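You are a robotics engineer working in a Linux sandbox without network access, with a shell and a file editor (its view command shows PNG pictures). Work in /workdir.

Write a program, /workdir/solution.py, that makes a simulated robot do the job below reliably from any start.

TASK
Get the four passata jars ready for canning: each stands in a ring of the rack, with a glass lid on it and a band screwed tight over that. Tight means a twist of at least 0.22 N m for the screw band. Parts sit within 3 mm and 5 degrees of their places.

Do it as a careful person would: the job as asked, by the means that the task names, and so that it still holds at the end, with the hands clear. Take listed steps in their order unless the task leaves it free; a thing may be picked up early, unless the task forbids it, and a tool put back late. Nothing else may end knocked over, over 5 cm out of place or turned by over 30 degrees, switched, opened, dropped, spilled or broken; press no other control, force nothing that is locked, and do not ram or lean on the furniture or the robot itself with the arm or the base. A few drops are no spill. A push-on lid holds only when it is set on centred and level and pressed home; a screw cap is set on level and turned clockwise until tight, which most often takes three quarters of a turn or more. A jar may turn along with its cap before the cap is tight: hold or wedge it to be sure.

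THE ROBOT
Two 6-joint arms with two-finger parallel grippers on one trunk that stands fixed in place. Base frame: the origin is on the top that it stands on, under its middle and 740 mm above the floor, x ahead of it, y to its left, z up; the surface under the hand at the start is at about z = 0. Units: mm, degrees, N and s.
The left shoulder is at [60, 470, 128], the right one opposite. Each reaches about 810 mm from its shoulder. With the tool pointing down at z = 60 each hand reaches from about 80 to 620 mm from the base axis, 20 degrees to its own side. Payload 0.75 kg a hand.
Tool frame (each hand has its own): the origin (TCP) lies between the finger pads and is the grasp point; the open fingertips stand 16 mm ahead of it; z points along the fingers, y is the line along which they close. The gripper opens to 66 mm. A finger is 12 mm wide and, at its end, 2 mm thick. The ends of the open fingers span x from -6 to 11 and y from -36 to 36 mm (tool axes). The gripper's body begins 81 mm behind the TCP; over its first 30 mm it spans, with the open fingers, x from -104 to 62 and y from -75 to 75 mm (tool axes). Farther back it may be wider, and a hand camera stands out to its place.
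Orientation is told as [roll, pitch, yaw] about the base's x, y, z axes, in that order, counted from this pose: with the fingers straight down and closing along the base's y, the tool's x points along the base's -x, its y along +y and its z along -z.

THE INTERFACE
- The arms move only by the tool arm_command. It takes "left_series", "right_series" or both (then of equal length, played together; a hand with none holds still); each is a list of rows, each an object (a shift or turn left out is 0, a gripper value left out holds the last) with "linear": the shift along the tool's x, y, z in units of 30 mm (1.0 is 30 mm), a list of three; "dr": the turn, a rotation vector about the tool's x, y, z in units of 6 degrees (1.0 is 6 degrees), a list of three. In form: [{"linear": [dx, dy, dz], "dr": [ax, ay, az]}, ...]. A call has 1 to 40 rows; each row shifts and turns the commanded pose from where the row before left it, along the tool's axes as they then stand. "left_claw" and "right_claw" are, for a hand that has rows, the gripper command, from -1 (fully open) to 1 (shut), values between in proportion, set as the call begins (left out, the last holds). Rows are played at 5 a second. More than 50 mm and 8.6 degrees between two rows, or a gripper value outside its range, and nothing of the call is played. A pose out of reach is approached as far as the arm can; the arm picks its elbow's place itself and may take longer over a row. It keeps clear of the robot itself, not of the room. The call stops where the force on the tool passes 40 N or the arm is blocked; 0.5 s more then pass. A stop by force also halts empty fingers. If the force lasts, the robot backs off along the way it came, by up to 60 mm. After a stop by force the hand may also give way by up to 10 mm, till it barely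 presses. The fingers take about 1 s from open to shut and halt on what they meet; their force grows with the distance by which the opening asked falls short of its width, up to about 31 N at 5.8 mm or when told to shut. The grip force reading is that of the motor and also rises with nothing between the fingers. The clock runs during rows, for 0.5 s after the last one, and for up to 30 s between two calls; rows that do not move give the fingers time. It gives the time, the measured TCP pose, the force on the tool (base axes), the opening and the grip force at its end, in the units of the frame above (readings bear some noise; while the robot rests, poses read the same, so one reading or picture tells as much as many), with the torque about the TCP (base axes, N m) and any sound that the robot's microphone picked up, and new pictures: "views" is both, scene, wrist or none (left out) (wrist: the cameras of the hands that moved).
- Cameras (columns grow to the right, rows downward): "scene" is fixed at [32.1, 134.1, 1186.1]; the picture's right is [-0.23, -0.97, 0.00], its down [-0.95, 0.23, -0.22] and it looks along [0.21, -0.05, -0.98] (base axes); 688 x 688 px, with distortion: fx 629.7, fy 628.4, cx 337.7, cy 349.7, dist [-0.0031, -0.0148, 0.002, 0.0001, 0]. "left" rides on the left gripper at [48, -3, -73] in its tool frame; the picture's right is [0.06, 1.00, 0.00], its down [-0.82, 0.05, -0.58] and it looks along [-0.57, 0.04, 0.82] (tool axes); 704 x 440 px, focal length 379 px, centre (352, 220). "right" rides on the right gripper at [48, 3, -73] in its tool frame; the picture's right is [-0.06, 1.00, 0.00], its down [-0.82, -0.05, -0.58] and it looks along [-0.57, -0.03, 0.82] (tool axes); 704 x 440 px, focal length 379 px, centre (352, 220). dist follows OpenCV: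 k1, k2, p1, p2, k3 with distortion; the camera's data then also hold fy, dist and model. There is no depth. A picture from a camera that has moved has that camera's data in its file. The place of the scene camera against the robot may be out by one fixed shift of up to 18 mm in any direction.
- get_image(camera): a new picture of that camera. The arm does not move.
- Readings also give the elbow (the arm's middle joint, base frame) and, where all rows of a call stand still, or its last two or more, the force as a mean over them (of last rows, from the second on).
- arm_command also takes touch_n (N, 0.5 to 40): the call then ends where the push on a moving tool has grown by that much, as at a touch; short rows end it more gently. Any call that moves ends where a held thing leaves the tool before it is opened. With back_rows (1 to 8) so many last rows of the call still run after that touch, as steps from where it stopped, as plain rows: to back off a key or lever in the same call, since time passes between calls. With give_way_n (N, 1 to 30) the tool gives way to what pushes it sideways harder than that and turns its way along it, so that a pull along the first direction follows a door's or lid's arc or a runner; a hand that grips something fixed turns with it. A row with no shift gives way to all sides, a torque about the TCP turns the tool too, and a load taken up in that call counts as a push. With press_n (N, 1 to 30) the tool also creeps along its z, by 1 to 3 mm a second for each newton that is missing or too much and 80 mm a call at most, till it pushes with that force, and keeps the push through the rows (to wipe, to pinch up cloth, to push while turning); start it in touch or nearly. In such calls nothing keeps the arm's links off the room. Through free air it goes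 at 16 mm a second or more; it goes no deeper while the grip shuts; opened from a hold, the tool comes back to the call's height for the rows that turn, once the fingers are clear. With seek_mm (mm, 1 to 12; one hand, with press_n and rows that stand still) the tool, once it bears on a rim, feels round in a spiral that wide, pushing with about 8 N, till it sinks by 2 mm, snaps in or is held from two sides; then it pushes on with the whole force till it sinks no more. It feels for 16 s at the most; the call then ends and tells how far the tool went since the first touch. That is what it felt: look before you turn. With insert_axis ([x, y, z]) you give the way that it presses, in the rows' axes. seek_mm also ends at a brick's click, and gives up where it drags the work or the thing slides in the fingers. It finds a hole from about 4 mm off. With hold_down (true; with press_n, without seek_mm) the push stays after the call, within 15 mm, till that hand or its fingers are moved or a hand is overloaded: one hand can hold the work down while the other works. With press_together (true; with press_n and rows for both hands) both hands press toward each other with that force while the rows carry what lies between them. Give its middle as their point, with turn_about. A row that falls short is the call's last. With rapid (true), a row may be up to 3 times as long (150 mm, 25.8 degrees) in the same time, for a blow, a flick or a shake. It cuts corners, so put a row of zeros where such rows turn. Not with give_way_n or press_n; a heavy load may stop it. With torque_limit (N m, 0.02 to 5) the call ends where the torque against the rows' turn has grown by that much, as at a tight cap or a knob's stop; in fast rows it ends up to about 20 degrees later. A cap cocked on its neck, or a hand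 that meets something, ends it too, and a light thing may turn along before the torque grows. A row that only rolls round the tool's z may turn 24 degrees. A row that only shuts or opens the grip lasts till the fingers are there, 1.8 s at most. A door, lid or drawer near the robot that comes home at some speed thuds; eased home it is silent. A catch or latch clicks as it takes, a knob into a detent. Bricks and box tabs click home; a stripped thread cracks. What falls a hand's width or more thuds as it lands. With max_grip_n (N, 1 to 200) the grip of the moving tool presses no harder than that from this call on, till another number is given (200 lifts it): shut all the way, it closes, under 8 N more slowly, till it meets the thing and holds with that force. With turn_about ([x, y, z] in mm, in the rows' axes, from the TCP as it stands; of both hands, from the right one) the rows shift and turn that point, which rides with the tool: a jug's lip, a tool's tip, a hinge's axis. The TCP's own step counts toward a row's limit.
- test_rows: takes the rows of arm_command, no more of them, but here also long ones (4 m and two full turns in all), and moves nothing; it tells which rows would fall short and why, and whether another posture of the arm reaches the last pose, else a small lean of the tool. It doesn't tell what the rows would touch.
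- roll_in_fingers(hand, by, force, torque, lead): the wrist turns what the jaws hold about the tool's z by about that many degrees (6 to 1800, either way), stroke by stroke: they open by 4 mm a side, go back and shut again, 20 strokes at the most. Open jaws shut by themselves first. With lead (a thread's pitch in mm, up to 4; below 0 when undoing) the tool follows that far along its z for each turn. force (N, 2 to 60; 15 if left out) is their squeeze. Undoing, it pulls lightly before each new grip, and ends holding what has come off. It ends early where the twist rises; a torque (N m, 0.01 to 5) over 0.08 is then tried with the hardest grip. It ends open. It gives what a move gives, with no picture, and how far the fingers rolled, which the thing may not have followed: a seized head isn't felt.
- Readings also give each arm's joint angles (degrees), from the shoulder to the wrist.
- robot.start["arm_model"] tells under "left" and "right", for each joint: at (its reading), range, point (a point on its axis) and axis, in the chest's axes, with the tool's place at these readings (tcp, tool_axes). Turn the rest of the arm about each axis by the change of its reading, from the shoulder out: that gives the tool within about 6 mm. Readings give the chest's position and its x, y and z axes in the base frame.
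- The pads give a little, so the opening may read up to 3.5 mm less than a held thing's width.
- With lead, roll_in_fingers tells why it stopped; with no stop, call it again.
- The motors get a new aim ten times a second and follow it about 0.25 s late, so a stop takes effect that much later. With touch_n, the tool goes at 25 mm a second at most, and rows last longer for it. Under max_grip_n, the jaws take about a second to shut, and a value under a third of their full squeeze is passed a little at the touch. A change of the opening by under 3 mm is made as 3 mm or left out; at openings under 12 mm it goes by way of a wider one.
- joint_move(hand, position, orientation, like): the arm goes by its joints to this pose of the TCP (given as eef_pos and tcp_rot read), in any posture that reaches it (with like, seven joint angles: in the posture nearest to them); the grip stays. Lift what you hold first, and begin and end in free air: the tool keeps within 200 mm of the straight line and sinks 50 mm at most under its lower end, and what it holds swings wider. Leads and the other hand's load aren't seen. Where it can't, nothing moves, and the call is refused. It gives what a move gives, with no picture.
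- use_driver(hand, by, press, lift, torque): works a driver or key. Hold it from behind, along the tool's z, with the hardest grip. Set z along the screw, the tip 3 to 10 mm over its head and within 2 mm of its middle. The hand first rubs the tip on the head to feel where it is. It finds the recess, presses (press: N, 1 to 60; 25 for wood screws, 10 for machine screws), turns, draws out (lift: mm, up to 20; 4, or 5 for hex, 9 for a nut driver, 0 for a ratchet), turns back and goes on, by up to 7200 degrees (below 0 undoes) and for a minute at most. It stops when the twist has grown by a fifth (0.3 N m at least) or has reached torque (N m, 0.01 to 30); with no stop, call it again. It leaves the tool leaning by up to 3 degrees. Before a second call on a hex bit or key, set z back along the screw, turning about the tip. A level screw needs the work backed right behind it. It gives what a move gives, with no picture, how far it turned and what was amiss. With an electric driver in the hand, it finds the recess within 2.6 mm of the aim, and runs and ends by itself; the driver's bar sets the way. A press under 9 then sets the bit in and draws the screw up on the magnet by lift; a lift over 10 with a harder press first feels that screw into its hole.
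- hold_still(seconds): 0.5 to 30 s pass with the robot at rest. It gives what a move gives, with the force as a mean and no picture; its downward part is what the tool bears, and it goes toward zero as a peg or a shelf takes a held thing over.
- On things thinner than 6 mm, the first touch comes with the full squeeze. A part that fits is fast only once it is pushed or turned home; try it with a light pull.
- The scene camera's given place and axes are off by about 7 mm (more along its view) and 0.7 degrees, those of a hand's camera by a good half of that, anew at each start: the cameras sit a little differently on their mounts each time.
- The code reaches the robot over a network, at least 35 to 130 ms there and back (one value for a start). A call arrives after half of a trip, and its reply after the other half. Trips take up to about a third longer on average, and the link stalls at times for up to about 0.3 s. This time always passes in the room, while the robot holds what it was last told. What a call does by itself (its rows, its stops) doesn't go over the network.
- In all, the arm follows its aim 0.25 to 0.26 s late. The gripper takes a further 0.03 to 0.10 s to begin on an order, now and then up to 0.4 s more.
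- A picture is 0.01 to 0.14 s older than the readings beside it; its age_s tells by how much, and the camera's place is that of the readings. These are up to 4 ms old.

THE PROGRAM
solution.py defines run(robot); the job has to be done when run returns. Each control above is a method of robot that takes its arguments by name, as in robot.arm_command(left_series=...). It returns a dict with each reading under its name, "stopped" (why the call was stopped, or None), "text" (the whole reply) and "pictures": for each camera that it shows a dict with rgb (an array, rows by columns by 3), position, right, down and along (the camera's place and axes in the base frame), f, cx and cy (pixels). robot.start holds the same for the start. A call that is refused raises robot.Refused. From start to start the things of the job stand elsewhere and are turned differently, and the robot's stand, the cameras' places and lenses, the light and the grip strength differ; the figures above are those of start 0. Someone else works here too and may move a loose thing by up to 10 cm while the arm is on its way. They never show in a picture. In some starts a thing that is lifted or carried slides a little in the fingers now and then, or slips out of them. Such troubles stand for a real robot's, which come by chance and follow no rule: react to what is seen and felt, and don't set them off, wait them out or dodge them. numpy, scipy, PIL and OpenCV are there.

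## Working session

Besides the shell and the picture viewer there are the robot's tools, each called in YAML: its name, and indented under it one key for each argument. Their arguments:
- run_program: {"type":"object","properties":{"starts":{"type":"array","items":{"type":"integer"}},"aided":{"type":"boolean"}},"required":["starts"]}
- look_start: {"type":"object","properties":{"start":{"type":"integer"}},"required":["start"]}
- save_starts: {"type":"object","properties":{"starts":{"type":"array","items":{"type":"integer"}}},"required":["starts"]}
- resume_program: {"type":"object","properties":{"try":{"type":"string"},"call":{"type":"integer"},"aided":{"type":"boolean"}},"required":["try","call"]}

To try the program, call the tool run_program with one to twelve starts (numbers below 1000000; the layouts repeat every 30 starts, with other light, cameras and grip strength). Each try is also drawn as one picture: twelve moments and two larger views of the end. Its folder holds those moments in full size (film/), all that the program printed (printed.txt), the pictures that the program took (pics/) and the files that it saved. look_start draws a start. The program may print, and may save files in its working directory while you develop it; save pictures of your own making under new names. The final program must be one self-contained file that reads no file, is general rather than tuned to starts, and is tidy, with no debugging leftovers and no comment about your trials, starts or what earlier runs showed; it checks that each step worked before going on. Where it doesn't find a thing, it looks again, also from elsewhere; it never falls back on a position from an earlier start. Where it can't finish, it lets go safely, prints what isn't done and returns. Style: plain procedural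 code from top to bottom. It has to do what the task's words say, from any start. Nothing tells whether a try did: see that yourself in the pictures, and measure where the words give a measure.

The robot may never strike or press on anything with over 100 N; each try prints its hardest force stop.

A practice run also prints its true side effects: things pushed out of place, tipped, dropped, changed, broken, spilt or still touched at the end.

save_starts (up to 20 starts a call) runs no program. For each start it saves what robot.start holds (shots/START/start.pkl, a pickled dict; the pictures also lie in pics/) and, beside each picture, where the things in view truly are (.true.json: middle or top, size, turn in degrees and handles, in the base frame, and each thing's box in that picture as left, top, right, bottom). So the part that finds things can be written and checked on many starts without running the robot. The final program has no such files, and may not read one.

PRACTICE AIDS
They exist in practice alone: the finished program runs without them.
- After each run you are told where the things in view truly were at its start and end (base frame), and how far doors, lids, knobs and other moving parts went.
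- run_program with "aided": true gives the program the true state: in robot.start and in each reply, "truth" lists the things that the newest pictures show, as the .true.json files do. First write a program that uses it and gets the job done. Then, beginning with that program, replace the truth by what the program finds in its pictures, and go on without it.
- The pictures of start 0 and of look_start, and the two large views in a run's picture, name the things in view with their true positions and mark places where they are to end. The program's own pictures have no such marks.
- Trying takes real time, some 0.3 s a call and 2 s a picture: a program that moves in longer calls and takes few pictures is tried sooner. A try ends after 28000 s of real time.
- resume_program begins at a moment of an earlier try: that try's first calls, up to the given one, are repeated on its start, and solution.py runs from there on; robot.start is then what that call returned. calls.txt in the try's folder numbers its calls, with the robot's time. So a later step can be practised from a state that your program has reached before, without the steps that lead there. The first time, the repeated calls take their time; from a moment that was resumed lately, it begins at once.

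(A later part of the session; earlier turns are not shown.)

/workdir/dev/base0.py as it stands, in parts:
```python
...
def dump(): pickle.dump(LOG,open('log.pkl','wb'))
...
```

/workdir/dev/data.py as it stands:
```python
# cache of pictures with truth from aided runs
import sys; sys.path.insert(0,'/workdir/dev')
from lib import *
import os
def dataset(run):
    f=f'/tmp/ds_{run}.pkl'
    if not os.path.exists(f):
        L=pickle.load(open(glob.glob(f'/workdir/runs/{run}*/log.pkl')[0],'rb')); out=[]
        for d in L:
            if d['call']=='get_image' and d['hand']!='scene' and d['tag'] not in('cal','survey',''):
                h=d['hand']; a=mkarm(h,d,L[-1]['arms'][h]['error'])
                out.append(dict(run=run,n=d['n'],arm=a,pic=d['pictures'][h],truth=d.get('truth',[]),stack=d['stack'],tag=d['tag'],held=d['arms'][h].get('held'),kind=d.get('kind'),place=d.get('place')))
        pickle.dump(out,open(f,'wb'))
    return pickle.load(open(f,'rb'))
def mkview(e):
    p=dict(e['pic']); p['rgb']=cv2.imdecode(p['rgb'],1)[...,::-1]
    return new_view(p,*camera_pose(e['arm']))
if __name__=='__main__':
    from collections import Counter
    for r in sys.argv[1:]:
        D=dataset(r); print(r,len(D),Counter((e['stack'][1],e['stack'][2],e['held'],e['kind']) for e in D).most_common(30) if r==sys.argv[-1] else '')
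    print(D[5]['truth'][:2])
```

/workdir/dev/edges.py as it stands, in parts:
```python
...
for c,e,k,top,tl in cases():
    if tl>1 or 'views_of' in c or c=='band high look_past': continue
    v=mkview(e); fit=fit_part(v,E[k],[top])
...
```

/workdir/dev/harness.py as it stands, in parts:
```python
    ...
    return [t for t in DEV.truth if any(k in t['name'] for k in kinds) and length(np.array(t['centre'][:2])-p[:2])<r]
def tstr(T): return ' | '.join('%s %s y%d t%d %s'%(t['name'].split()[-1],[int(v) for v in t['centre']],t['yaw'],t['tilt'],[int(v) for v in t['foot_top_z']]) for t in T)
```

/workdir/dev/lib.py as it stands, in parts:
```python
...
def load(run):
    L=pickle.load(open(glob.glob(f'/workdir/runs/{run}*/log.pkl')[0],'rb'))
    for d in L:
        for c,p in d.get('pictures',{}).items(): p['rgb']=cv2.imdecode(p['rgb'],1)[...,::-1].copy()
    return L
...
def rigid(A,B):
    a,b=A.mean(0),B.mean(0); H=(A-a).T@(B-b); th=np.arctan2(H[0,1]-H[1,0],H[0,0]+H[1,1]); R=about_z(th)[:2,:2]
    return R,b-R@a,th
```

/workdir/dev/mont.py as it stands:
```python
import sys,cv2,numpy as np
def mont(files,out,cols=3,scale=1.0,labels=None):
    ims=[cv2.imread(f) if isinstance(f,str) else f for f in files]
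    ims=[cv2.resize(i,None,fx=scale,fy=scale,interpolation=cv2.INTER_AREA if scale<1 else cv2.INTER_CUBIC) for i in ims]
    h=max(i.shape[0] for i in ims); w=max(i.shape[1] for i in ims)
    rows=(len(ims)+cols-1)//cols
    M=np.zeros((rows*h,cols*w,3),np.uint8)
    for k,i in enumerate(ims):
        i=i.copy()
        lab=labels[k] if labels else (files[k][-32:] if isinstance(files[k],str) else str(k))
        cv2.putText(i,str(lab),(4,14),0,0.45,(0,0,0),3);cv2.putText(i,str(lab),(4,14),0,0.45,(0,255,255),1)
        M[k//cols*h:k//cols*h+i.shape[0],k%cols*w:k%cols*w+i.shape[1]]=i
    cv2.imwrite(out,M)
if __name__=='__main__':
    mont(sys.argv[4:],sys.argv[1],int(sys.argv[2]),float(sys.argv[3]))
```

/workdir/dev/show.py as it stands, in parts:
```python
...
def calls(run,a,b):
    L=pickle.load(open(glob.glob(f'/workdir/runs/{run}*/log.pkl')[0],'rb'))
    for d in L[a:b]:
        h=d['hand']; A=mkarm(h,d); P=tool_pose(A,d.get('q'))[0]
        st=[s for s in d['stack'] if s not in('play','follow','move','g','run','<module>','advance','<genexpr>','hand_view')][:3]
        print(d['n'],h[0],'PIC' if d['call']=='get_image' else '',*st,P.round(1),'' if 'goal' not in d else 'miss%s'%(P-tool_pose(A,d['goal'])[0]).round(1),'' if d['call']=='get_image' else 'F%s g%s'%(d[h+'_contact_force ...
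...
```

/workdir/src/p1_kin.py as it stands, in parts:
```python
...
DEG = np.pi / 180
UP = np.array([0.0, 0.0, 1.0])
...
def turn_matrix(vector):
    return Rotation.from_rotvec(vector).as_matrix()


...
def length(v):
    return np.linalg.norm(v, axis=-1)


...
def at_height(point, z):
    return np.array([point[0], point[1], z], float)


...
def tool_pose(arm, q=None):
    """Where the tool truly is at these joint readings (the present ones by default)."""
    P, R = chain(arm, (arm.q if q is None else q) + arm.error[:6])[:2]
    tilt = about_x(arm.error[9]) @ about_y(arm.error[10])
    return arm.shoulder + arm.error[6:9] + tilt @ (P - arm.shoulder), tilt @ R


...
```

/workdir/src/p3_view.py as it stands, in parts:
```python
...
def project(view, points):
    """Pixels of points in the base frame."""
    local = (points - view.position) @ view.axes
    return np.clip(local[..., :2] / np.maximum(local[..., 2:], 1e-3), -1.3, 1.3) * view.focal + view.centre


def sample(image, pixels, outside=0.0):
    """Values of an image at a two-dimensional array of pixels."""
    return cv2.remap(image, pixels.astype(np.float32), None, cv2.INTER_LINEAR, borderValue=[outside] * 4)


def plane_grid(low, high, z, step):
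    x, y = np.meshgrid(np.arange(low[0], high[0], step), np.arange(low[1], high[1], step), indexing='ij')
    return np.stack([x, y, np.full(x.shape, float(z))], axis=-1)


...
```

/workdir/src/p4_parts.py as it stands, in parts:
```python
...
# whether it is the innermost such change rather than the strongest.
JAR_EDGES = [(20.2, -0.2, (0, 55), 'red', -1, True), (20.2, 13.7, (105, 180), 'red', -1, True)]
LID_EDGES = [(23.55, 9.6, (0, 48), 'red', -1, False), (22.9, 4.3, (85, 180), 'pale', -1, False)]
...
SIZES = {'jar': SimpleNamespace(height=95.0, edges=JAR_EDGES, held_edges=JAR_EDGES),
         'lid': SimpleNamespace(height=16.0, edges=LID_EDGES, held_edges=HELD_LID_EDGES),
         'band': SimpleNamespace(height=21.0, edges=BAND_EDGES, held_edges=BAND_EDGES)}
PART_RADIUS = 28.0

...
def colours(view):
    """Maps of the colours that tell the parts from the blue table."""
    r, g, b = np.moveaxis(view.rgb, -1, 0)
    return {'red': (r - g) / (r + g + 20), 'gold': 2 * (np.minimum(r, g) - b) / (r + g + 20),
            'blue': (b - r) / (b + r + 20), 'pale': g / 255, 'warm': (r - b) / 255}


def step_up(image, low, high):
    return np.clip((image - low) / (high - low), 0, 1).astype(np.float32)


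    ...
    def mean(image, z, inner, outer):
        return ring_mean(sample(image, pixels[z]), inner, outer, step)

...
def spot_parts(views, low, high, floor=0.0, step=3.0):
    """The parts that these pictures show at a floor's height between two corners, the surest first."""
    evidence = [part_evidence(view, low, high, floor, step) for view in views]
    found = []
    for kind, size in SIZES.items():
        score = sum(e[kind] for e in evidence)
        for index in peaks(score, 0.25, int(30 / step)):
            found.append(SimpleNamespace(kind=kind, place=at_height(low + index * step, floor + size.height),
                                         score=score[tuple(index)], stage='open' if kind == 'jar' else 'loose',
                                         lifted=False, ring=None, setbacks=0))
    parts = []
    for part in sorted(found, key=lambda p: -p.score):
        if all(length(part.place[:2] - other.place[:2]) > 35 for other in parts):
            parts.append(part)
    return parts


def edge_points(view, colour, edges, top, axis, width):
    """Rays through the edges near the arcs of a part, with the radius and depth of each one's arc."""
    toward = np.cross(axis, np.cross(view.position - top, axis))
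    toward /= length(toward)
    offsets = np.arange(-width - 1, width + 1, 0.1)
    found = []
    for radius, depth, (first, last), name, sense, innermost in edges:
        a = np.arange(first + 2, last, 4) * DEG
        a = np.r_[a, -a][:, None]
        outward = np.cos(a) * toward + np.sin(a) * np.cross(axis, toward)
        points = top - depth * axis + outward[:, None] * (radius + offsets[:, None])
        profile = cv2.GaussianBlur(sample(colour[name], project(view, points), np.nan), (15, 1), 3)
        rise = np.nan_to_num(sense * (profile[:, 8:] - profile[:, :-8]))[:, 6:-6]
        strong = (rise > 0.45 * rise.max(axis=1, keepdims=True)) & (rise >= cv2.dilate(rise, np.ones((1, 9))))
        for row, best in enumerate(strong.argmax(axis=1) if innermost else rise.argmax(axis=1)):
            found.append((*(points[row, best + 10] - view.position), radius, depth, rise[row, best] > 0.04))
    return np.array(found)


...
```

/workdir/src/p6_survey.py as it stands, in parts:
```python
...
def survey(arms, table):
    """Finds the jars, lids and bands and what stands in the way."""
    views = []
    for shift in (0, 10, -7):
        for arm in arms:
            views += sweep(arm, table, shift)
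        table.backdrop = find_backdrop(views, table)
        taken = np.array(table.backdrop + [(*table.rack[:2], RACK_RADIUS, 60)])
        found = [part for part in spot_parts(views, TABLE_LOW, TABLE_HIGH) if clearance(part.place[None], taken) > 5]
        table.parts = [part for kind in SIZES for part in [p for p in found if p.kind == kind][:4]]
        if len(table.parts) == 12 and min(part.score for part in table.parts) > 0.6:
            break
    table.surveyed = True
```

```bash
cd /workdir; python3 dev/show.py 020_start24 c 217 232; python3 - <<'EOF'
import sys; sys.path.insert(0,'dev')
from lib import *
L=pickle.load(open(glob.glob('/workdir/runs/020_start24*/log.pkl')[0],'rb'))
for n in (222,223,224,225):
    d=L[n]; print(n,d['call'],d['hand'],d.get('left_joint angles'),d.get('right_joint angles'),d.get('left_eef_pos'),d.get('right_eef_pos'),'goal',np.round(d.get('goal',np.zeros(6))/DEG))
print(L[224]['text'][:900])
import json
print(open('/workdir/runs/020_start24/calls.txt').read().split('\n')[222:226])
EOF
```

```text
217 r PIC look_at approach tighten [191.3 -17.3 152.5]  
218 r  step_to grip tighten [187.2 -22.3 122.6] miss[-0.8 -1.  -1.3] F[-0.6, -2.5, -1.1] g66.0
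219 r PIC look_at grip tighten [187.2 -22.3 122.6]  
220 r  step_to settle grip [186.8 -20.2 102. ] miss[0.2 1.5 0.7] F[-0.9, -1.0, 0.3] g66.0
221 r  step_to settle grip [186.5 -21.2 100.3] miss[-0.1  0.5 -0.9] F[-0.2, 0.9, -0.6] g66.0
222 r  set_fingers grip tighten [186.5 -21.2 100.3]  F[-0.1, -1.4, -1.1] g53.2
223 l  swing_to tighten _run_code [284.8 528.  281.2]  F[-0.2, -0.4, 0.3] g65.5
224 l  travel tighten [137.9  31.1 286.2] miss[  1.6  -5.3 192.3] F[0.8, 0.9, 0.9] g65.5
225 l  set_fingers withdraw_holder recover [137.9  31.1 286.2]  F[0.0, 0.4, 1.1] g65.5
226 l  swing_to withdraw_holder recover [137.9  31.1 285.8]  F[0.1, -1.4, 0.1] g65.5
227 l  withdraw_holder recover [120.2 134.9 279.6] miss[0.8 0.9 3. ] F[0.7, 1.7, 0.5] g65.5
228 l  travel withdraw_holder recover [430.5 563.8 608.8] miss[ 1.4 -1.9 -1.2] F[0.9, 0.1, -0.3] g65.5
229 l  swing_to withdraw_holder recover [430.5 563.8 608.8]  F[1.3, 0.1, 0.6] g65.5
230 l  set_fingers empty_hand recover [283.  528.7 279.3]  F[1.1, 0.1, -0.4] g65.5
231 r  set_fingers empty_hand recover [186.5 -22.9 100.4]  F[-0.1, -1.4, -0.7] g53.2
222 arm_command right [-13.0, -22.8, 0.0, 102.6, -2.2, 100.4, -1.4] [76.1, 24.3, 0.0, 80.6, -4.3, 73.3, -136.7] [285.4, 529.7, 281.2] [187.7, -13.3, 100.8] goal [0. 0. 0. 0. 0. 0.]
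223 joint_move left [-12.9, -22.8, 0.0, 102.6, -2.1, -29.7, -2.1] [76.1, 24.3, 0.0, 80.6, -4.3, 73.4, -136.7] [438.1, 553.1, 608.7] [187.7, -13.2, 100.8] goal [0. 0. 0. 0. 0. 0.]
224 arm_command left [79.7, -11.2, 0.0, 134.3, -3.3, -37.9, -1.5] [76.1, 24.3, 0.0, 80.5, -4.3, 73.4, -136.7] [133.9, 25.7, 286.5] [187.7, -13.1, 100.9] goal [-80.  26. 142.   3. -83.   3.]
225 arm_command left [79.7, -11.2, 0.0, 134.3, -3.3, -37.9, -1.5] [76.1, 24.3, 0.0, 80.5, -4.3, 73.4, -136.6] [133.9, 25.7, 286.1] [187.8, -13.1, 100.9] goal [0. 0. 0. 0. 0. 0.]
time: 495.7
left_eef_pos: [133.9, 25.7, 286.5]
left_tcp_rot: [138.8, -83.7, 139.7]
left_contact_force: [0.8, 0.9, 0.9]
left_ft_torque: [0.08, 0.02, 0.02]
left_finger_gap: 65.5
left_finger_force: 0.0
left_joint angles: [79.7, -11.2, 0.0, 134.3, -3.3, -37.9, -1.5]
left_elbow: [59.8, 470.0, 433.9]
left hand out of reach, approached as far as the arm can: row 28 (row 28: the arm would meet the other arm; short by 21.0 mm and 0.0 degrees)
right_eef_pos: [187.7, -13.1, 100.9]
right_tcp_rot: [1.9, 4.1, -146.0]
right_contact_force: [-0.1, -1.5, 0.4]
right_ft_torque: [0.01, 0.01, -0.01]
right_finger_gap: 53.2
right_finger_force: 23.2
right_joint angles: [76.1, 24.3, 0.0, 80.5, -4.3, 73.4, -136.7]
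right_elbow: [102.8, -297.1, 377.0]
left joints allow a turn about the tool's z of: [90.0, 0.0]
chest position: [0.0, -0.2, 127.8]
chest axes: [[1.0, 0.0, 0.0], [0.0, 1.0, 0.0], [0.0, 0.0, 1.0]]
['223 489.5 s joint_move', '224 495.7 s arm_command', '225 496.8 s arm_command', '226 497.6 s joint_move']
```

```bash
cd /workdir; cp -r src /tmp/src_020; python3 - <<'EOF'
import re
s=open('src/p4_parts.py').read()
a=s.index("JAR_EDGES = "); b=s.index("PART_RADIUS = ")
s=s[:a]+'''EDGES = {'jar': [(20.2, 0.2, (0, 55), 'red', -1, True), (20.5, 14.4, (105, 180), 'red', -1, True)],
         'lid': [(22.3, 8.1, (0, 52), 'red', 1, True), (22.6, 3.2, (85, 180), 'pale', -1, False)],
         'band': [(19.0, -0.1, (0, 75), 'warm', 1, False), (25.9, 0.9, (115, 180), 'warm', -1, False)]}
HEIGHTS = {'jar': 95.0, 'lid': 16.0, 'band': 21.0}
'''+s[b:]
s=s.replace("for kind, size in SIZES.items():","for kind, height in HEIGHTS.items():").replace("floor + size.height","floor + height")
a=s.index("def edge_points(")
s=s[:a]+'''def arc_directions(view, top, axis, first, last, step):
    """Directions from a part's axis, to both sides, between two bearings from the camera's side."""
    toward = np.cross(axis, np.cross(view.position - top, axis))
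    toward /= length(toward)
    a = np.arange(first + step / 2, last, step) * DEG
    a = np.r_[a, -a][:, None]
    return np.cos(a) * toward + np.sin(a) * np.cross(axis, toward)


def edge_scores(view, colour, kind, tops, axis):
    """For each of these places of a part's top, the share of its arcs that fall on an edge of the right sort."""
    rises = []
    for radius, depth, bearings, name, sense, _ in EDGES[kind]:
        outward = arc_directions(view, tops.mean(axis=0), axis, *bearings, 9)
        inner, outer = (sample(colour[name], project(view, tops[:, None] - depth * axis + outward * r), np.nan)
                        for r in (radius - 0.8, radius + 0.8))
        rises.append(np.nan_to_num(sense * (outer - inner)))
    return step_up(np.hstack(rises), 0.01, 0.12).mean(axis=1)


def edge_points(view, colour, kind, top, axis, width):
    """Rays through the edges near the arcs of a part, with the radius and depth of each one's arc."""
    offsets = np.arange(-width - 1, width + 1, 0.1)
    found = []
    for radius, depth, bearings, name, sense, innermost in EDGES[kind]:
        outward = arc_directions(view, top, axis, *bearings, 4)
        points = top - depth * axis + outward[:, None] * (radius + offsets[:, None])
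        profile = cv2.GaussianBlur(sample(colour[name], project(view, points), np.nan), (15, 1), 3)
        rise = np.nan_to_num(sense * (profile[:, 8:] - profile[:, :-8]))[:, 6:-6]
        strong = (rise > 0.45 * rise.max(axis=1, keepdims=True)) & (rise >= cv2.dilate(rise, np.ones((1, 9))))
        for row, best in enumerate(strong.argmax(axis=1) if innermost else rise.argmax(axis=1)):
            found.append((*(points[row, best + 10] - view.position), radius, depth, rise[row, best] > 0.04))
    return np.array(found)


def fit_edges(view, colour, kind, top, axis):
    """The middle of a part's top and its axis, fitted to its edges, and the share of the edges that agree."""
    across = np.linalg.svd(axis[None])[2][1:]

    def pose(values):
        tilted = axis + values[3:] @ across
        return top + values[:3], tilted / length(tilted)

    def misses(values, points):
        middle, up = pose(values)
        rays, radii, depths = points[:, :3], points[:, 3], points[:, 4]
        along = ((middle - view.position) @ up - depths) / (rays @ up)
        off = length(view.position + rays * along[:, None] - (middle - depths[:, None] * up)) - radii
        return np.r_[off, values[:3] @ axis / 6, values[3:] / (3 * DEG)]

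    values = np.zeros(5)
    for width in (2.5, 1.5, 1.0):
        points = edge_points(view, colour, kind, *pose(values), width)
        clear = points[points[:, 5] > 0]
        if len(clear) < 12:
            return SimpleNamespace(top=top, axis=axis, share=0.0)
        values = least_squares(misses, values, args=(clear,), loss='cauchy', f_scale=0.2 * width,
                               x_scale=[1, 1, 1, 0.03, 0.03], max_nfev=15).x
    middle, up = pose(values)
    return SimpleNamespace(top=middle, axis=up, share=np.sum(abs(misses(values, clear)[:-3]) < 0.35) / len(points))


def fit_part(view, kind, top, shifts, axis=UP, tips=((0, 0, 0),)):
    """Fits a part to a picture, starting from the best of these shifts of its top and turns of its axis."""
    colour, axes = colours(view), turn_matrix(tips) @ axis
    scores = np.array([edge_scores(view, colour, kind, top + shifts, tipped) for tipped in axes])
    scores -= 0.004 * length(shifts) + 0.2 * length(np.array(tips))[:, None]
    i, j = np.unravel_index(scores.argmax(), scores.shape)
    return fit_edges(view, colour, kind, top + shifts[j], axes[i])


def level_shifts(reach, step=1.0):
    return plane_grid((-reach, -reach), (reach + step / 2,) * 2, 0, step).reshape(-1, 3)
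'''
open('src/p4_parts.py','w').write(s)
EOF
sed -i 's/SIZES\[\([a-z.'"'"']*\)\]\.height/HEIGHTS[\1]/g; s/for kind in SIZES/for kind in HEIGHTS/' src/p[5-9]*.py; grep -n SIZES src/*.py
cat > dev/bias.py <<'EOF'
import sys; sys.path.insert(0,'/workdir/dev')
from data import *
RUNS=[os.path.basename(r) for r in sorted(glob.glob('/workdir/runs/0*_start*')) if os.path.basename(r)>=os.environ.get('FROM','018') and os.path.exists(r+'/log.pkl')]
def kind_of(t): return 'rack' if 'rack' in t['name'] else 'band' if 'band' in t['name'] else 'lid' if 'lid' in t['name'] else 'jar' if 'jar' in t['name'] else None
def tops(T): return [(kind_of(t),np.array([*t['centre'][:2],t['foot_top_z'][1]],float),t['tilt']) for t in T if kind_of(t) in HEIGHTS]
def framemap(run):
    f=f'/tmp/fm_{run}.pkl'
    if os.path.exists(f): return pickle.load(open(f,'rb'))
    A,B=[],[]
    for e in dataset(run):
        if e['stack'][1]=='look_at' and e['place'] is not None:
            c=[t for t in tops(e['truth']) if t[0]==e['kind'] and length(t[1]-e['place'])<14 and t[2]<2]
            if c:
                fit=fit_part(mkview(e),e['kind'],e['place'],level_shifts(4))
                if fit.share>.8: A.append(c[0][1]); B.append(fit.top)
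    A,B=np.array(A),np.array(B); R,t,th=rigid(A[:,:2],B[:,:2]); pickle.dump((R,t),open(f,'wb')); return R,t
def cases():
    """(category, entry, kind, true top in my frame, tilt)"""
    out=[]
    for run in RUNS:
        if not any(e['truth'] for e in dataset(run)): continue
        R,t=framemap(run)
        for e in dataset(run):
            T=[(k,np.r_[R@p[:2]+t,p[2]],tl) for k,p,tl in tops(e['truth'])]; P,Rt=tool_pose(e['arm']); s=e['stack']
            if e['held']:
                c=[x for x in T if x[0]==e['held'] and length(x[1]-P)<22]
                if c: out.append(('held '+e['held']+(' onjar' if e['held']=='band' and e['tag'] not in('lidded','placed','band','lid') and any(x[0]=='jar' and length((x[1]-c[0][1]))<14 for x in T) else '')+' '+s[1],e,*c[0]))
            if e['place'] is not None:
                c=[x for x in T if x[0]==e['kind'] and length(x[1]-e['place'])<16]
                if c: out.append(('%s %s %s'%(e['kind'],'high' if c[0][1][2]>60 else 'low',s[1] if s[1]!='look_at' else s[2]),e,*c[0]))
    return out
def resid(v,top,fit):
    toward=at_height(v.position-top,0); toward/=length(toward); d=fit.top-top
    return [d@toward,d@np.cross(UP,toward),d[2],fit.axis@toward/DEG,fit.axis@np.cross(UP,toward)/DEG,fit.share]
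def report(res):
    for c in sorted(res):
        r=np.array(res[c]); print('%-30s n%3d'%(c,len(r)),'med',np.median(r,0).round(2),'sd',(1.48*np.median(abs(r-np.median(r,0)),0))[:5].round(2),'minshare %.2f'%r[:,5].min())
def held_fit(v,k,top,axis,R):
    slides=plane_grid((-5,-4),(5.5,12.5),0,1).reshape(-1,3)[:,[0,2,1]]
    return fit_part(v,k,top,slides@R.T,axis,np.outer(np.arange(-32,33,4)*DEG,R[:,1]))
if __name__=='__main__':
    res={}; rng=np.random.default_rng(0); t0=time.time(); n=0
    for c,e,k,top,tl in cases():
        if 'views_of' in c: continue
        v=mkview(e); P,R=tool_pose(e['arm']); n+=1
        if c.startswith('held'):
            g=top-R@[rng.uniform(-2,2),0,rng.uniform(-1,7)*(rng.random()<.5)]; g=g-R[:,1]*((g-P)@R[:,1]); ax=R@((R.T@UP)*[1,0,1]); ax=turn_matrix(R[:,1]*rng.normal()*5*DEG)@ax/length(ax)
            fit=held_fit(v,k,g,ax,R)
        else: fit=fit_part(v,k,top+[*rng.uniform(-15,15,2),rng.uniform(-2,2)],level_shifts(24))
        r=resid(v,top,fit)
        if length(np.array(r[:3]))>2.8 or abs(length(np.array(r[3:5]))-tl)>2.5 or r[5]<.7: print('  ',c,e['run'],e['n'],'tilt',tl,np.round(r,1))
        if tl<=2: res.setdefault(c,[]).append(r)
    report(res); print((time.time()-t0)/n)
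EOF
rm /tmp/fm_*; python3 dev/bias.py
```

```text
src/p7_carry.py:14:    fit = fit_part(view, SIZES[part.kind].edges, [part.place] + guesses[:1])
src/p7_carry.py:193:    fit = fit_part(view, SIZES[held.part.kind].held_edges, guesses, R @ held.axis)
   held lid look_past 019_start9 146 tilt 11 [ -1.6  -0.1  -4.4 -10.7  -1.1   0.9]
   held lid look_past 019_start9 175 tilt 13 [ -1.6  -0.3  -5.2 -12.8  -1.8   1. ]
   held lid look_past 019_start9 206 tilt 11 [ -1.5  -0.2  -5.  -10.8  -1.4   0.9]
   band high look_past 019_start9 600 tilt 0 [38.8  1.3 54.  -0.1  0.   0.2]
   held jar look_past 019_start9 636 tilt 0 [4.1 0.3 1.8 4.9 0.1 1. ]
   held band look_past 019_start9 690 tilt 1 [ 0.   1.2 -0.5  0.5  5.1  0.9]
   lid high look_past 019_start9 690 tilt 0 [-0.5 -0.2  0.1 -0.3  0.1  0.7]
   held band lower 019_start9 693 tilt 2 [-0.7  0.2 -3.6 -3.5 -8.   1. ]
   band high look_past 019_start9 823 tilt 0 [ 62.2 -18.5  64.5  -0.2  -0.3   0.2]
   band high look_past 019_start9 825 tilt 0 [13.9 -1.1 -0.8  0.1  0.1  0.1]
   band high look_past 019_start9 996 tilt 0 [ 3.7 17.3  1.3  0.   0.   0. ]
   held lid look_past 020_start15 284 tilt 1 [ 0.7 -0.3  2.3 -1.1  4.6  0.6]
   held lid lower 020_start15 287 tilt 5 [-1.1 -0.7 -2.7 -4.  -0.6  0.9]
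   held lid look_past 020_start15 295 tilt 5 [-0.7 -0.7 -2.6 -5.  -0.6  1. ]
   held lid lower 020_start15 298 tilt 5 [-1.1 -0.4 -2.6 -4.2 -0.9  0.9]
   held lid look_past 020_start15 306 tilt 5 [-0.9 -0.4 -3.3 -4.8 -0.7  1. ]
   held lid lower 020_start15 309 tilt 5 [-0.8 -1.1 -2.5 -4.5 -0.7  0.9]
   held lid look_past 020_start15 319 tilt 5 [-1.5  0.  -2.4 -4.8 -0.6  1. ]
   held lid look_past 020_start15 347 tilt 0 [ 0.1 -0.6 -0.3 -0.3  0.5  0.6]
   band high approach 020_start15 384 tilt 25 [-1.5 -1.2  6.8 -3.5 -0.8  0.4]
   held lid lower 020_start15 433 tilt 0 [ 0.3 -0.3  2.1 -0.7  4.2  0.6]
   band high approach 020_start15 445 tilt 25 [11.5 -0.1  4.  -4.6 -0.9  0.4]
   band high grip 020_start15 447 tilt 25 [-3.4 -1.3  3.8 -0.2  0.1  0.4]
   held band look_past 020_start15 452 tilt 25 [ -4.7  -1.  -11.4 -22.9  -3.    1. ]
   held band onjar look_past 020_start19 553 tilt 10 [-1.5  0.6 -5.9 -8.5 -0.8  0.9]
   held band onjar lower 020_start19 556 tilt 9 [-2.1  0.1 -4.7 -7.6  0.5  1. ]
   held lid look_past 020_start19 674 tilt 8 [ 1.2  0.5 -3.7  8.   1.6  0.8]
   held lid look_past 020_start19 687 tilt 5 [ 0.4  0.3 -2.9 -5.2  1.8  1. ]
   held band look_past 020_start24 564 tilt 7 [-1.5 -0.7 -4.2 -5.9 -0.2  1. ]
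   held band onjar lower 020_start24 962 tilt 3 [-1.2  0.1 -2.5 -1.9 -1.   1. ]
band high approach             n119 med [ 0.26 -0.02  0.32  0.01 -0.06  1.  ] sd [0.42 0.36 0.45 0.23 0.21] minshare 0.96
band high grip                 n 79 med [ 0.16 -0.06  0.07  0.13 -0.07  1.  ] sd [0.43 0.28 0.46 0.16 0.13] minshare 0.96
band high look_past            n  4 med [26.38  0.06 27.67 -0.05  0.01  0.15] sd [25.97 13.66 40.56  0.12  0.06] minshare 0.00
band low approach              n 17 med [-0.15  0.14 -0.56 -0.02 -0.    1.  ] sd [0.57 0.3  0.28 0.26 0.07] minshare 0.97
band low grip                  n 17 med [-0.34  0.19 -0.33  0.15  0.04  1.  ] sd [0.41 0.33 0.24 0.33 0.09] minshare 0.91
held band look_past            n 16 med [ 0.16 -0.   -0.53  0.5   0.2   0.99] sd [0.47 0.31 0.32 0.69 0.27] minshare 0.80
held band lower                n 18 med [-0.25 -0.29 -0.69  0.48  0.13  0.99] sd [0.63 0.23 0.42 0.23 0.28] minshare 0.94
held band onjar look_past      n 19 med [-0.19 -0.   -0.6   0.23  0.09  1.  ] sd [0.36 0.23 0.57 0.34 0.38] minshare 0.93
held band onjar lower          n 29 med [-0.16 -0.03 -0.6   0.16  0.22  1.  ] sd [0.41 0.32 0.53 0.37 0.42] minshare 0.81
held band onjar stand_in_ring  n  9 med [-0.02  0.02 -0.52  0.6   0.    1.  ] sd [0.44 0.45 0.2  0.71 0.23] minshare 0.87
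held band onjar tighten        n 13 med [ 0.16  0.16 -0.34  0.67  0.29  1.  ] sd [0.33 0.11 0.27 0.58 0.29] minshare 1.00
held jar look_past             n 14 med [-0.19 -0.01 -0.35  0.33  0.01  1.  ] sd [0.5  0.44 0.55 0.29 0.3 ] minshare 0.82
held jar lower                 n 16 med [ 0.    0.2  -0.39  0.16  0.06  1.  ] sd [0.51 0.55 0.48 0.33 0.32] minshare 0.80
held lid look_past             n 27 med [-0.04  0.09 -0.09 -0.08 -0.02  0.96] sd [0.55 0.39 0.28 0.39 0.26] minshare 0.62
held lid lower                 n 26 med [-0.03 -0.   -0.35  0.21 -0.2   0.99] sd [0.47 0.31 0.52 0.45 0.17] minshare 0.55
jar high approach              n 16 med [ 0.14  0.1  -0.1   0.21  0.01  1.  ] sd [0.26 0.44 0.26 0.11 0.06] minshare 0.92
jar high grip                  n 16 med [-0.    0.1  -0.11  0.31 -0.01  1.  ] sd [0.3  0.56 0.28 0.11 0.02] minshare 0.94
jar high look_past             n 25 med [-0.78  0.03 -0.77  0.23 -0.03  1.  ] sd [0.47 0.34 0.4  0.1  0.09] minshare 0.92
lid high approach              n 18 med [ 0.15 -0.05  0.22 -0.11 -0.05  1.  ] sd [0.35 0.44 0.45 0.32 0.13] minshare 0.92
lid high grip                  n  2 med [ 0.11 -0.18  0.1   0.   -0.24  0.96] sd [0.31 0.6  0.07 0.21 0.02] minshare 0.92
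lid high look_past             n 15 med [ 0.15 -0.17  0.01 -0.02 -0.04  1.  ] sd [0.4  0.09 0.49 0.36 0.25] minshare 0.68
lid low approach               n 21 med [-0.11 -0.25  0.22 -0.21  0.03  1.  ] sd [0.3  0.48 0.25 0.35 0.14] minshare 0.99
lid low grip                   n 21 med [-0.08 -0.22  0.04 -0.04 -0.02  1.  ] sd [0.19 0.4  0.38 0.12 0.12] minshare 1.00
0.03838054256735688
```

```bash
cd /workdir; python3 - <<'EOF'
s=open('src/p4_parts.py').read()
s=s.replace("[(20.2, 0.2, (0, 55), 'red', -1, True), (20.5, 14.4, (105, 180), 'red', -1, True)]","[(20.2, -0.1, (0, 55), 'red', -1, True), (20.2, 13.8, (105, 180), 'red', -1, True)]")
open('src/p4_parts.py','w').write(s)
EOF
rm /tmp/fm_*; cat > /tmp/t.py <<'EOF'
import sys; sys.path.insert(0,'/workdir/dev')
import lib
from bias import *
C=[x for x in cases() if x[2]=='lid' and x[4]<=2]
c0=lib.colours
for w in (0,1.5,3,5):
    def col(v):
        c=c0(v); r,g,b=np.moveaxis(v.rgb,-1,0); c['pale']=(g+w*(g-(r+b)/2))/255; return c
    lib.colours=col
    res={}; rng=np.random.default_rng(0)
    for c,e,k,top,tl in C:
        v=mkview(e); P,R=tool_pose(e['arm'])
        if c.startswith('held'):
            g=top-R@[rng.uniform(-2,2),0,rng.uniform(-1,7)*(rng.random()<.5)]; g=g-R[:,1]*((g-P)@R[:,1]); ax=R@((R.T@UP)*[1,0,1]); ax=turn_matrix(R[:,1]*rng.normal()*5*DEG)@ax/length(ax)
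            fit=held_fit(v,k,g,ax,R)
        else: fit=fit_part(v,k,top+[*rng.uniform(-15,15,2),rng.uniform(-2,2)],level_shifts(24))
        r=resid(v,top,fit); res.setdefault(c,[]).append(r)
        if length(np.array(r[:3]))>2 or abs(length(np.array(r[3:5]))-tl)>2.5 or r[5]<.7: print('  ',c,e['run'],e['n'],'tilt',tl,np.round(r,1))
    print('w',w); report(res)
EOF
python3 /tmp/t.py
```

```text
   lid high look_past 019_start9 690 tilt 0 [-0.6 -0.1 -0.1 -0.1  0.2  0.7]
   held lid look_past 020_start15 284 tilt 1 [ 0.6 -0.1  0.7  4.9  3.4  0.6]
   held lid look_past 020_start15 347 tilt 0 [ 0.  -0.7 -0.5 -0.2 -0.7  0.6]
w 0
held lid look_past             n 27 med [-0.03  0.09 -0.06 -0.03  0.02  0.97] sd [0.51 0.34 0.34 0.43 0.28] minshare 0.58
held lid lower                 n 26 med [-0.1   0.04 -0.28  0.13 -0.08  0.99] sd [0.46 0.29 0.52 0.32 0.2 ] minshare 0.78
lid high approach              n 18 med [ 0.14 -0.01  0.2  -0.14 -0.05  1.  ] sd [0.38 0.38 0.4  0.27 0.12] minshare 0.92
lid high grip                  n  2 med [ 0.05 -0.19  0.08  0.01 -0.29  0.96] sd [0.3  0.53 0.06 0.2  0.15] minshare 0.92
lid high look_past             n 15 med [ 0.21 -0.16 -0.02 -0.01 -0.08  1.  ] sd [0.37 0.13 0.4  0.36 0.28] minshare 0.68
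lid low approach               n 21 med [-0.05 -0.15  0.21 -0.19  0.02  1.  ] sd [0.41 0.37 0.28 0.32 0.15] minshare 0.99
lid low grip                   n 21 med [-0.03 -0.2   0.04 -0.06 -0.03  1.  ] sd [0.25 0.39 0.33 0.12 0.08] minshare 1.00
   lid high look_past 019_start9 690 tilt 0 [-0.6 -0.1  0.1 -0.2  0.2  0.7]
   held lid look_past 020_start15 284 tilt 1 [ 0.7 -0.1  2.1 -0.7  5.5  0.6]
w 1.5
held lid look_past             n 27 med [-0.04  0.08 -0.09 -0.1  -0.08  0.97] sd [0.5  0.35 0.36 0.46 0.28] minshare 0.61
held lid lower                 n 26 med [-0.12  0.07 -0.28  0.13 -0.09  0.99] sd [0.47 0.25 0.51 0.34 0.23] minshare 0.88
lid high approach              n 18 med [ 0.17 -0.01  0.28 -0.16 -0.03  1.  ] sd [0.38 0.36 0.41 0.29 0.16] minshare 0.92
lid high grip                  n  2 med [ 0.06 -0.18  0.12 -0.09 -0.22  0.99] sd [0.3  0.55 0.08 0.2  0.11] minshare 0.97
lid high look_past             n 15 med [ 0.28 -0.14  0.07 -0.09 -0.05  1.  ] sd [0.41 0.12 0.37 0.31 0.3 ] minshare 0.68
lid low approach               n 21 med [-0.04 -0.14  0.3  -0.34  0.03  1.  ] sd [0.41 0.37 0.28 0.26 0.09] minshare 0.99
lid low grip                   n 21 med [-0.02 -0.21  0.07 -0.08 -0.04  1.  ] sd [0.26 0.39 0.37 0.14 0.14] minshare 1.00
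   lid high look_past 019_start9 690 tilt 0 [-0.9  0.1 -0.5  0.1  1.   0.7]
w 3
held lid look_past             n 27 med [-0.05  0.09 -0.1  -0.07 -0.08  0.97] sd [0.43 0.37 0.3  0.37 0.25] minshare 0.78
held lid lower                 n 26 med [-0.12  0.05 -0.27  0.08 -0.12  0.99] sd [0.47 0.26 0.54 0.32 0.18] minshare 0.91
lid high approach              n 18 med [ 0.19  0.    0.34 -0.23 -0.06  1.  ] sd [0.37 0.34 0.45 0.23 0.16] minshare 0.99
lid high grip                  n  2 med [ 0.08 -0.17  0.15 -0.12 -0.16  1.  ] sd [0.29 0.56 0.08 0.25 0.07] minshare 1.00
lid high look_past             n 15 med [ 0.33 -0.15  0.04 -0.03 -0.06  1.  ] sd [0.36 0.14 0.56 0.22 0.2 ] minshare 0.69
lid low approach               n 21 med [-0.02 -0.16  0.38 -0.32  0.03  1.  ] sd [0.39 0.39 0.25 0.32 0.14] minshare 0.99
lid low grip                   n 21 med [-0.02 -0.18  0.1  -0.09 -0.02  1.  ] sd [0.25 0.38 0.36 0.14 0.14] minshare 1.00
   lid high look_past 019_start9 690 tilt 0 [-0.6 -0.  -0.  -0.1  0.6  0.7]
w 5
held lid look_past             n 27 med [-0.04  0.09 -0.08 -0.04 -0.06  0.97] sd [0.43 0.4  0.3  0.37 0.23] minshare 0.82
held lid lower                 n 26 med [-0.13  0.04 -0.24  0.11 -0.12  1.  ] sd [0.46 0.3  0.52 0.32 0.13] minshare 0.92
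lid high approach              n 18 med [ 0.21 -0.01  0.42 -0.29 -0.07  1.  ] sd [0.38 0.34 0.38 0.19 0.18] minshare 1.00
lid high grip                  n  2 med [ 0.08 -0.18  0.2  -0.21 -0.18  1.  ] sd [0.3  0.56 0.05 0.28 0.08] minshare 1.00
lid high look_past             n 15 med [ 0.35 -0.14  0.11 -0.13 -0.07  1.  ] sd [0.33 0.14 0.49 0.19 0.21] minshare 0.69
lid low approach               n 21 med [-0.02 -0.17  0.46 -0.38  0.05  1.  ] sd [0.36 0.41 0.27 0.3  0.14] minshare 0.99
lid low grip                   n 21 med [-0.02 -0.17  0.13 -0.1  -0.01  1.  ] sd [0.23 0.38 0.36 0.13 0.16] minshare 1.00
```

```bash
cd /workdir; python3 - <<'EOF'
import sys; sys.path.insert(0,'dev')
from lib import *
import os
for run in sorted(glob.glob('runs/0*')):
    r=os.path.basename(run)
    if r<'005' or r[:3] in('014','015','016','017') or not os.path.exists(run+'/log.pkl'): continue
    L=pickle.load(open(run+'/log.pkl','rb')); g=[]
    for d in L:
        if d.get('call')=='arm_command':
            for h in('left','right'):
                if d['kw'].get(h+'_claw',0)==1: g.append(d[h+'_finger_gap'])
    print(r,sorted(g))
    # things that moved without a hand near
    last={}
    if r>='018':
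        seen=[]
        for d in L:
            if d['call']=='get_image' and d.get('truth'):
                pass
EOF
grep -h -E "Setback|STOP|found again|SOUND" runs/01[89]*/printed.txt runs/020*/printed.txt | cut -c1-150 | head -60
```

```text
005_start4 []
006_start4 []
007_start4 []
008_start4 []
009_start4 []
010_start4 []
011_start4 []
012_start4 []
013_start14 []
013_start9 []
018_start23 [44.5, 46.9, 52.0, 52.5, 53.2, 53.4, 53.4, 53.4, 54.6]
019_start9 [0.0, 44.1, 44.1, 44.3, 44.3, 44.5, 44.5, 44.5, 44.5, 44.5, 44.5, 46.7, 46.8, 46.8, 46.9, 51.7, 51.7, 51.7, 51.9, 52.1, 52.1, 52.3, 52.3, 52.3, 52.4, 52.5, 52.6, 52.6, 52.6, 52.6, 52.9, 52.9, 53.0, 53.2, 53.2, 53.2, 53.3, 53.3, 53.3, 53.3, 54.9, 54.9, 54.9, 55.0]
020_start15 [0.0, 0.0, 44.0, 44.0, 44.0, 44.0, 44.2, 44.5, 44.5, 46.5, 46.8, 46.8, 46.8, 51.5, 51.5, 51.5, 52.0, 52.0, 52.0, 52.2, 52.5, 52.5, 52.5, 52.8, 52.8, 53.0, 53.0, 53.2, 53.2, 53.2, 53.2, 53.2, 53.2, 53.2, 53.2, 53.2, 53.2, 54.5, 54.8, 54.8, 55.2]
020_start19 [44.1, 44.4, 44.7, 46.1, 46.7, 46.7, 46.7, 47.0, 47.0, 47.0, 47.0, 51.6, 51.6, 51.6, 51.6, 51.6, 51.9, 51.9, 52.5, 52.5, 52.8, 52.8, 52.8, 53.1, 53.1, 53.4, 53.4, 53.4, 53.4, 54.8, 54.8]
020_start24 [0.0, 44.5, 44.5, 44.5, 44.5, 45.5, 46.0, 46.0, 46.5, 51.8, 51.8, 51.8, 51.8, 52.2, 52.2, 52.2, 52.5, 52.5, 52.5, 52.5, 52.5, 52.5, 52.5, 52.8, 52.8, 53.0, 53.2, 53.2, 53.2, 53.2, 53.2, 53.2, 53.2, 53.2, 53.2, 53.2, 53.2, 53.2, 53.2, 53.2, 53.5, 53.5, 53.5, 53.5, 53.5, 55.0, 55.2, 55.2]
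Setback: the right arm cannot reach [131.  90. 132.]
Setback: the right arm cannot reach [131.  92. 131.]
Setback: the right arm cannot reach [131.  91. 132.]
  STOP t 1643.4 call 755 ['play', 'follow', 'follow', 'move', 'lift', 'tighten'] stopped in row 15 (left hand): the held thing left the tool; the comm
Setback: the left arm was stopped: stopped in row 15 (left hand): the held thing left the tool; the commanded pose is now the measured one
   found again band [309.0, 75.3, 103.6] True t 1686.7 jar [311, 73, 48] y-60 t0 [0, 95] | lid [311, 73, 96] y-139 t0 [88, 104] | band [311, 73, 92] y
  STOP t 561.7 call 258 ['play', 'follow', 'follow', 'move', 'lift', 'take'] stopped in row 6 (right hand): the held thing left the tool; the commande
Setback: the right arm was stopped: stopped in row 6 (right hand): the held thing left the tool; the commanded pose is now the measured one
   found again lid [145.2, -285.2, 16.0] True t 610.5 lid [139, -288, 8] y-80 t0 [0, 16]
Setback: a lid does not go on its jar
   found again jar [98.8, -108.4, 94.2] True t 746.9 jar [95, -112, 48] y80 t0 [0, 95]
Setback: a band is not where it was
   found again band [100.5, -100.8, 108.6] True t 884.4 jar [95, -111, 48] y80 t0 [0, 95] | lid [95, -110, 96] y-62 t0 [88, 104] | band [95, -107, 101
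  STOP t 1621.7 call 721 ['play', 'follow', 'follow', 'move', 'twist_tight', 'twist_tight'] stopped in row 4 (right hand): the held thing left the too
Setback: the right arm was stopped: stopped in row 4 (right hand): the held thing left the tool; the commanded pose is now the measured one
   found again band [202.8, -167.0, 104.4] False t 1946.2 
Setback: a jar is not where it was
   found again lid [97.5, -106.8, 103.6] True t 2491.0 jar [95, -111, 48] y80 t0 [0, 95] | lid [95, -110, 96] y-62 t0 [88, 104]
Setback: a jar is not where it was
   found again lid [97.9, -110.6, 104.6] True t 2638.9 jar [94, -113, 48] y80 t0 [0, 95] | lid [94, -112, 96] y-63 t0 [88, 104]
Setback: a jar is not where it was
   found again lid [95.9, -109.6, 104.6] True t 2744.2 jar [94, -113, 48] y80 t0 [0, 95] | lid [94, -112, 96] y-63 t0 [88, 104]
Setback: a lid is not where it was
   found again lid [211.0, 118.0, 16.0] True t 328.7 lid [209, 116, 8] y98 t0 [0, 16]
Setback: the rack is not where it was
Setback: the rack is not where it was
Setback: the rack is not where it was
Setback: a band is not where it was
   found again band [100.2, 100.8, 93.7] True t 1382.5 lid [97, 101, 96] y-126 t0 [88, 104] | jar [98, 101, 48] y-7 t0 [0, 95] | band [98, 101, 92] y1
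Setback: a band is not where it was
   found again band [101.2, 98.8, 93.7] True t 1449.0 lid [97, 101, 96] y-126 t0 [88, 104] | jar [98, 101, 48] y-7 t0 [0, 95] | band [98, 101, 92] y15
Setback: a lid sits askew
Setback: a jar is not where it was
  STOP t 1577.0 call 682 ['play', 'follow', 'follow', 'move', 'step_to', 'lower'] stopped in row 14 (left hand): the force on the tool passed its limi
  STOP t 1588.7 call 689 ['play', 'follow', 'follow', 'move', 'step_to', 'lower'] stopped in row 5 (left hand): the force on the tool passed its limit
  STOP t 1600.7 call 696 ['play', 'follow', 'follow', 'move', 'step_to', 'lower'] stopped in row 5 (left hand): the force on the tool passed its limit
  STOP t 1612.5 call 703 ['play', 'follow', 'follow', 'move', 'step_to', 'lower'] stopped in row 5 (left hand): the force on the tool passed its limit
Setback: the left arm was stopped: a pose was out of reach
Setback: the left arm was stopped: a pose was out of reach
Setback: the left arm was stopped: a pose was out of reach
  STOP t 926.6 call 403 ['play', 'follow', 'follow', 'move', 'lift', 'tighten'] stopped in row 11 (left hand): the held thing left the tool; the comma
Setback: the left arm was stopped: stopped in row 11 (left hand): the held thing left the tool; the commanded pose is now the measured one
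   found again band [124.8, 63.8, 103.5] True t 974.1 lid [130, 60, 96] y-169 t0 [88, 104] | jar [130, 60, 48] y-45 t0 [0, 95] | band [130, 60, 93] y1
Setback: the left arm was stopped: a pose was out of reach
```

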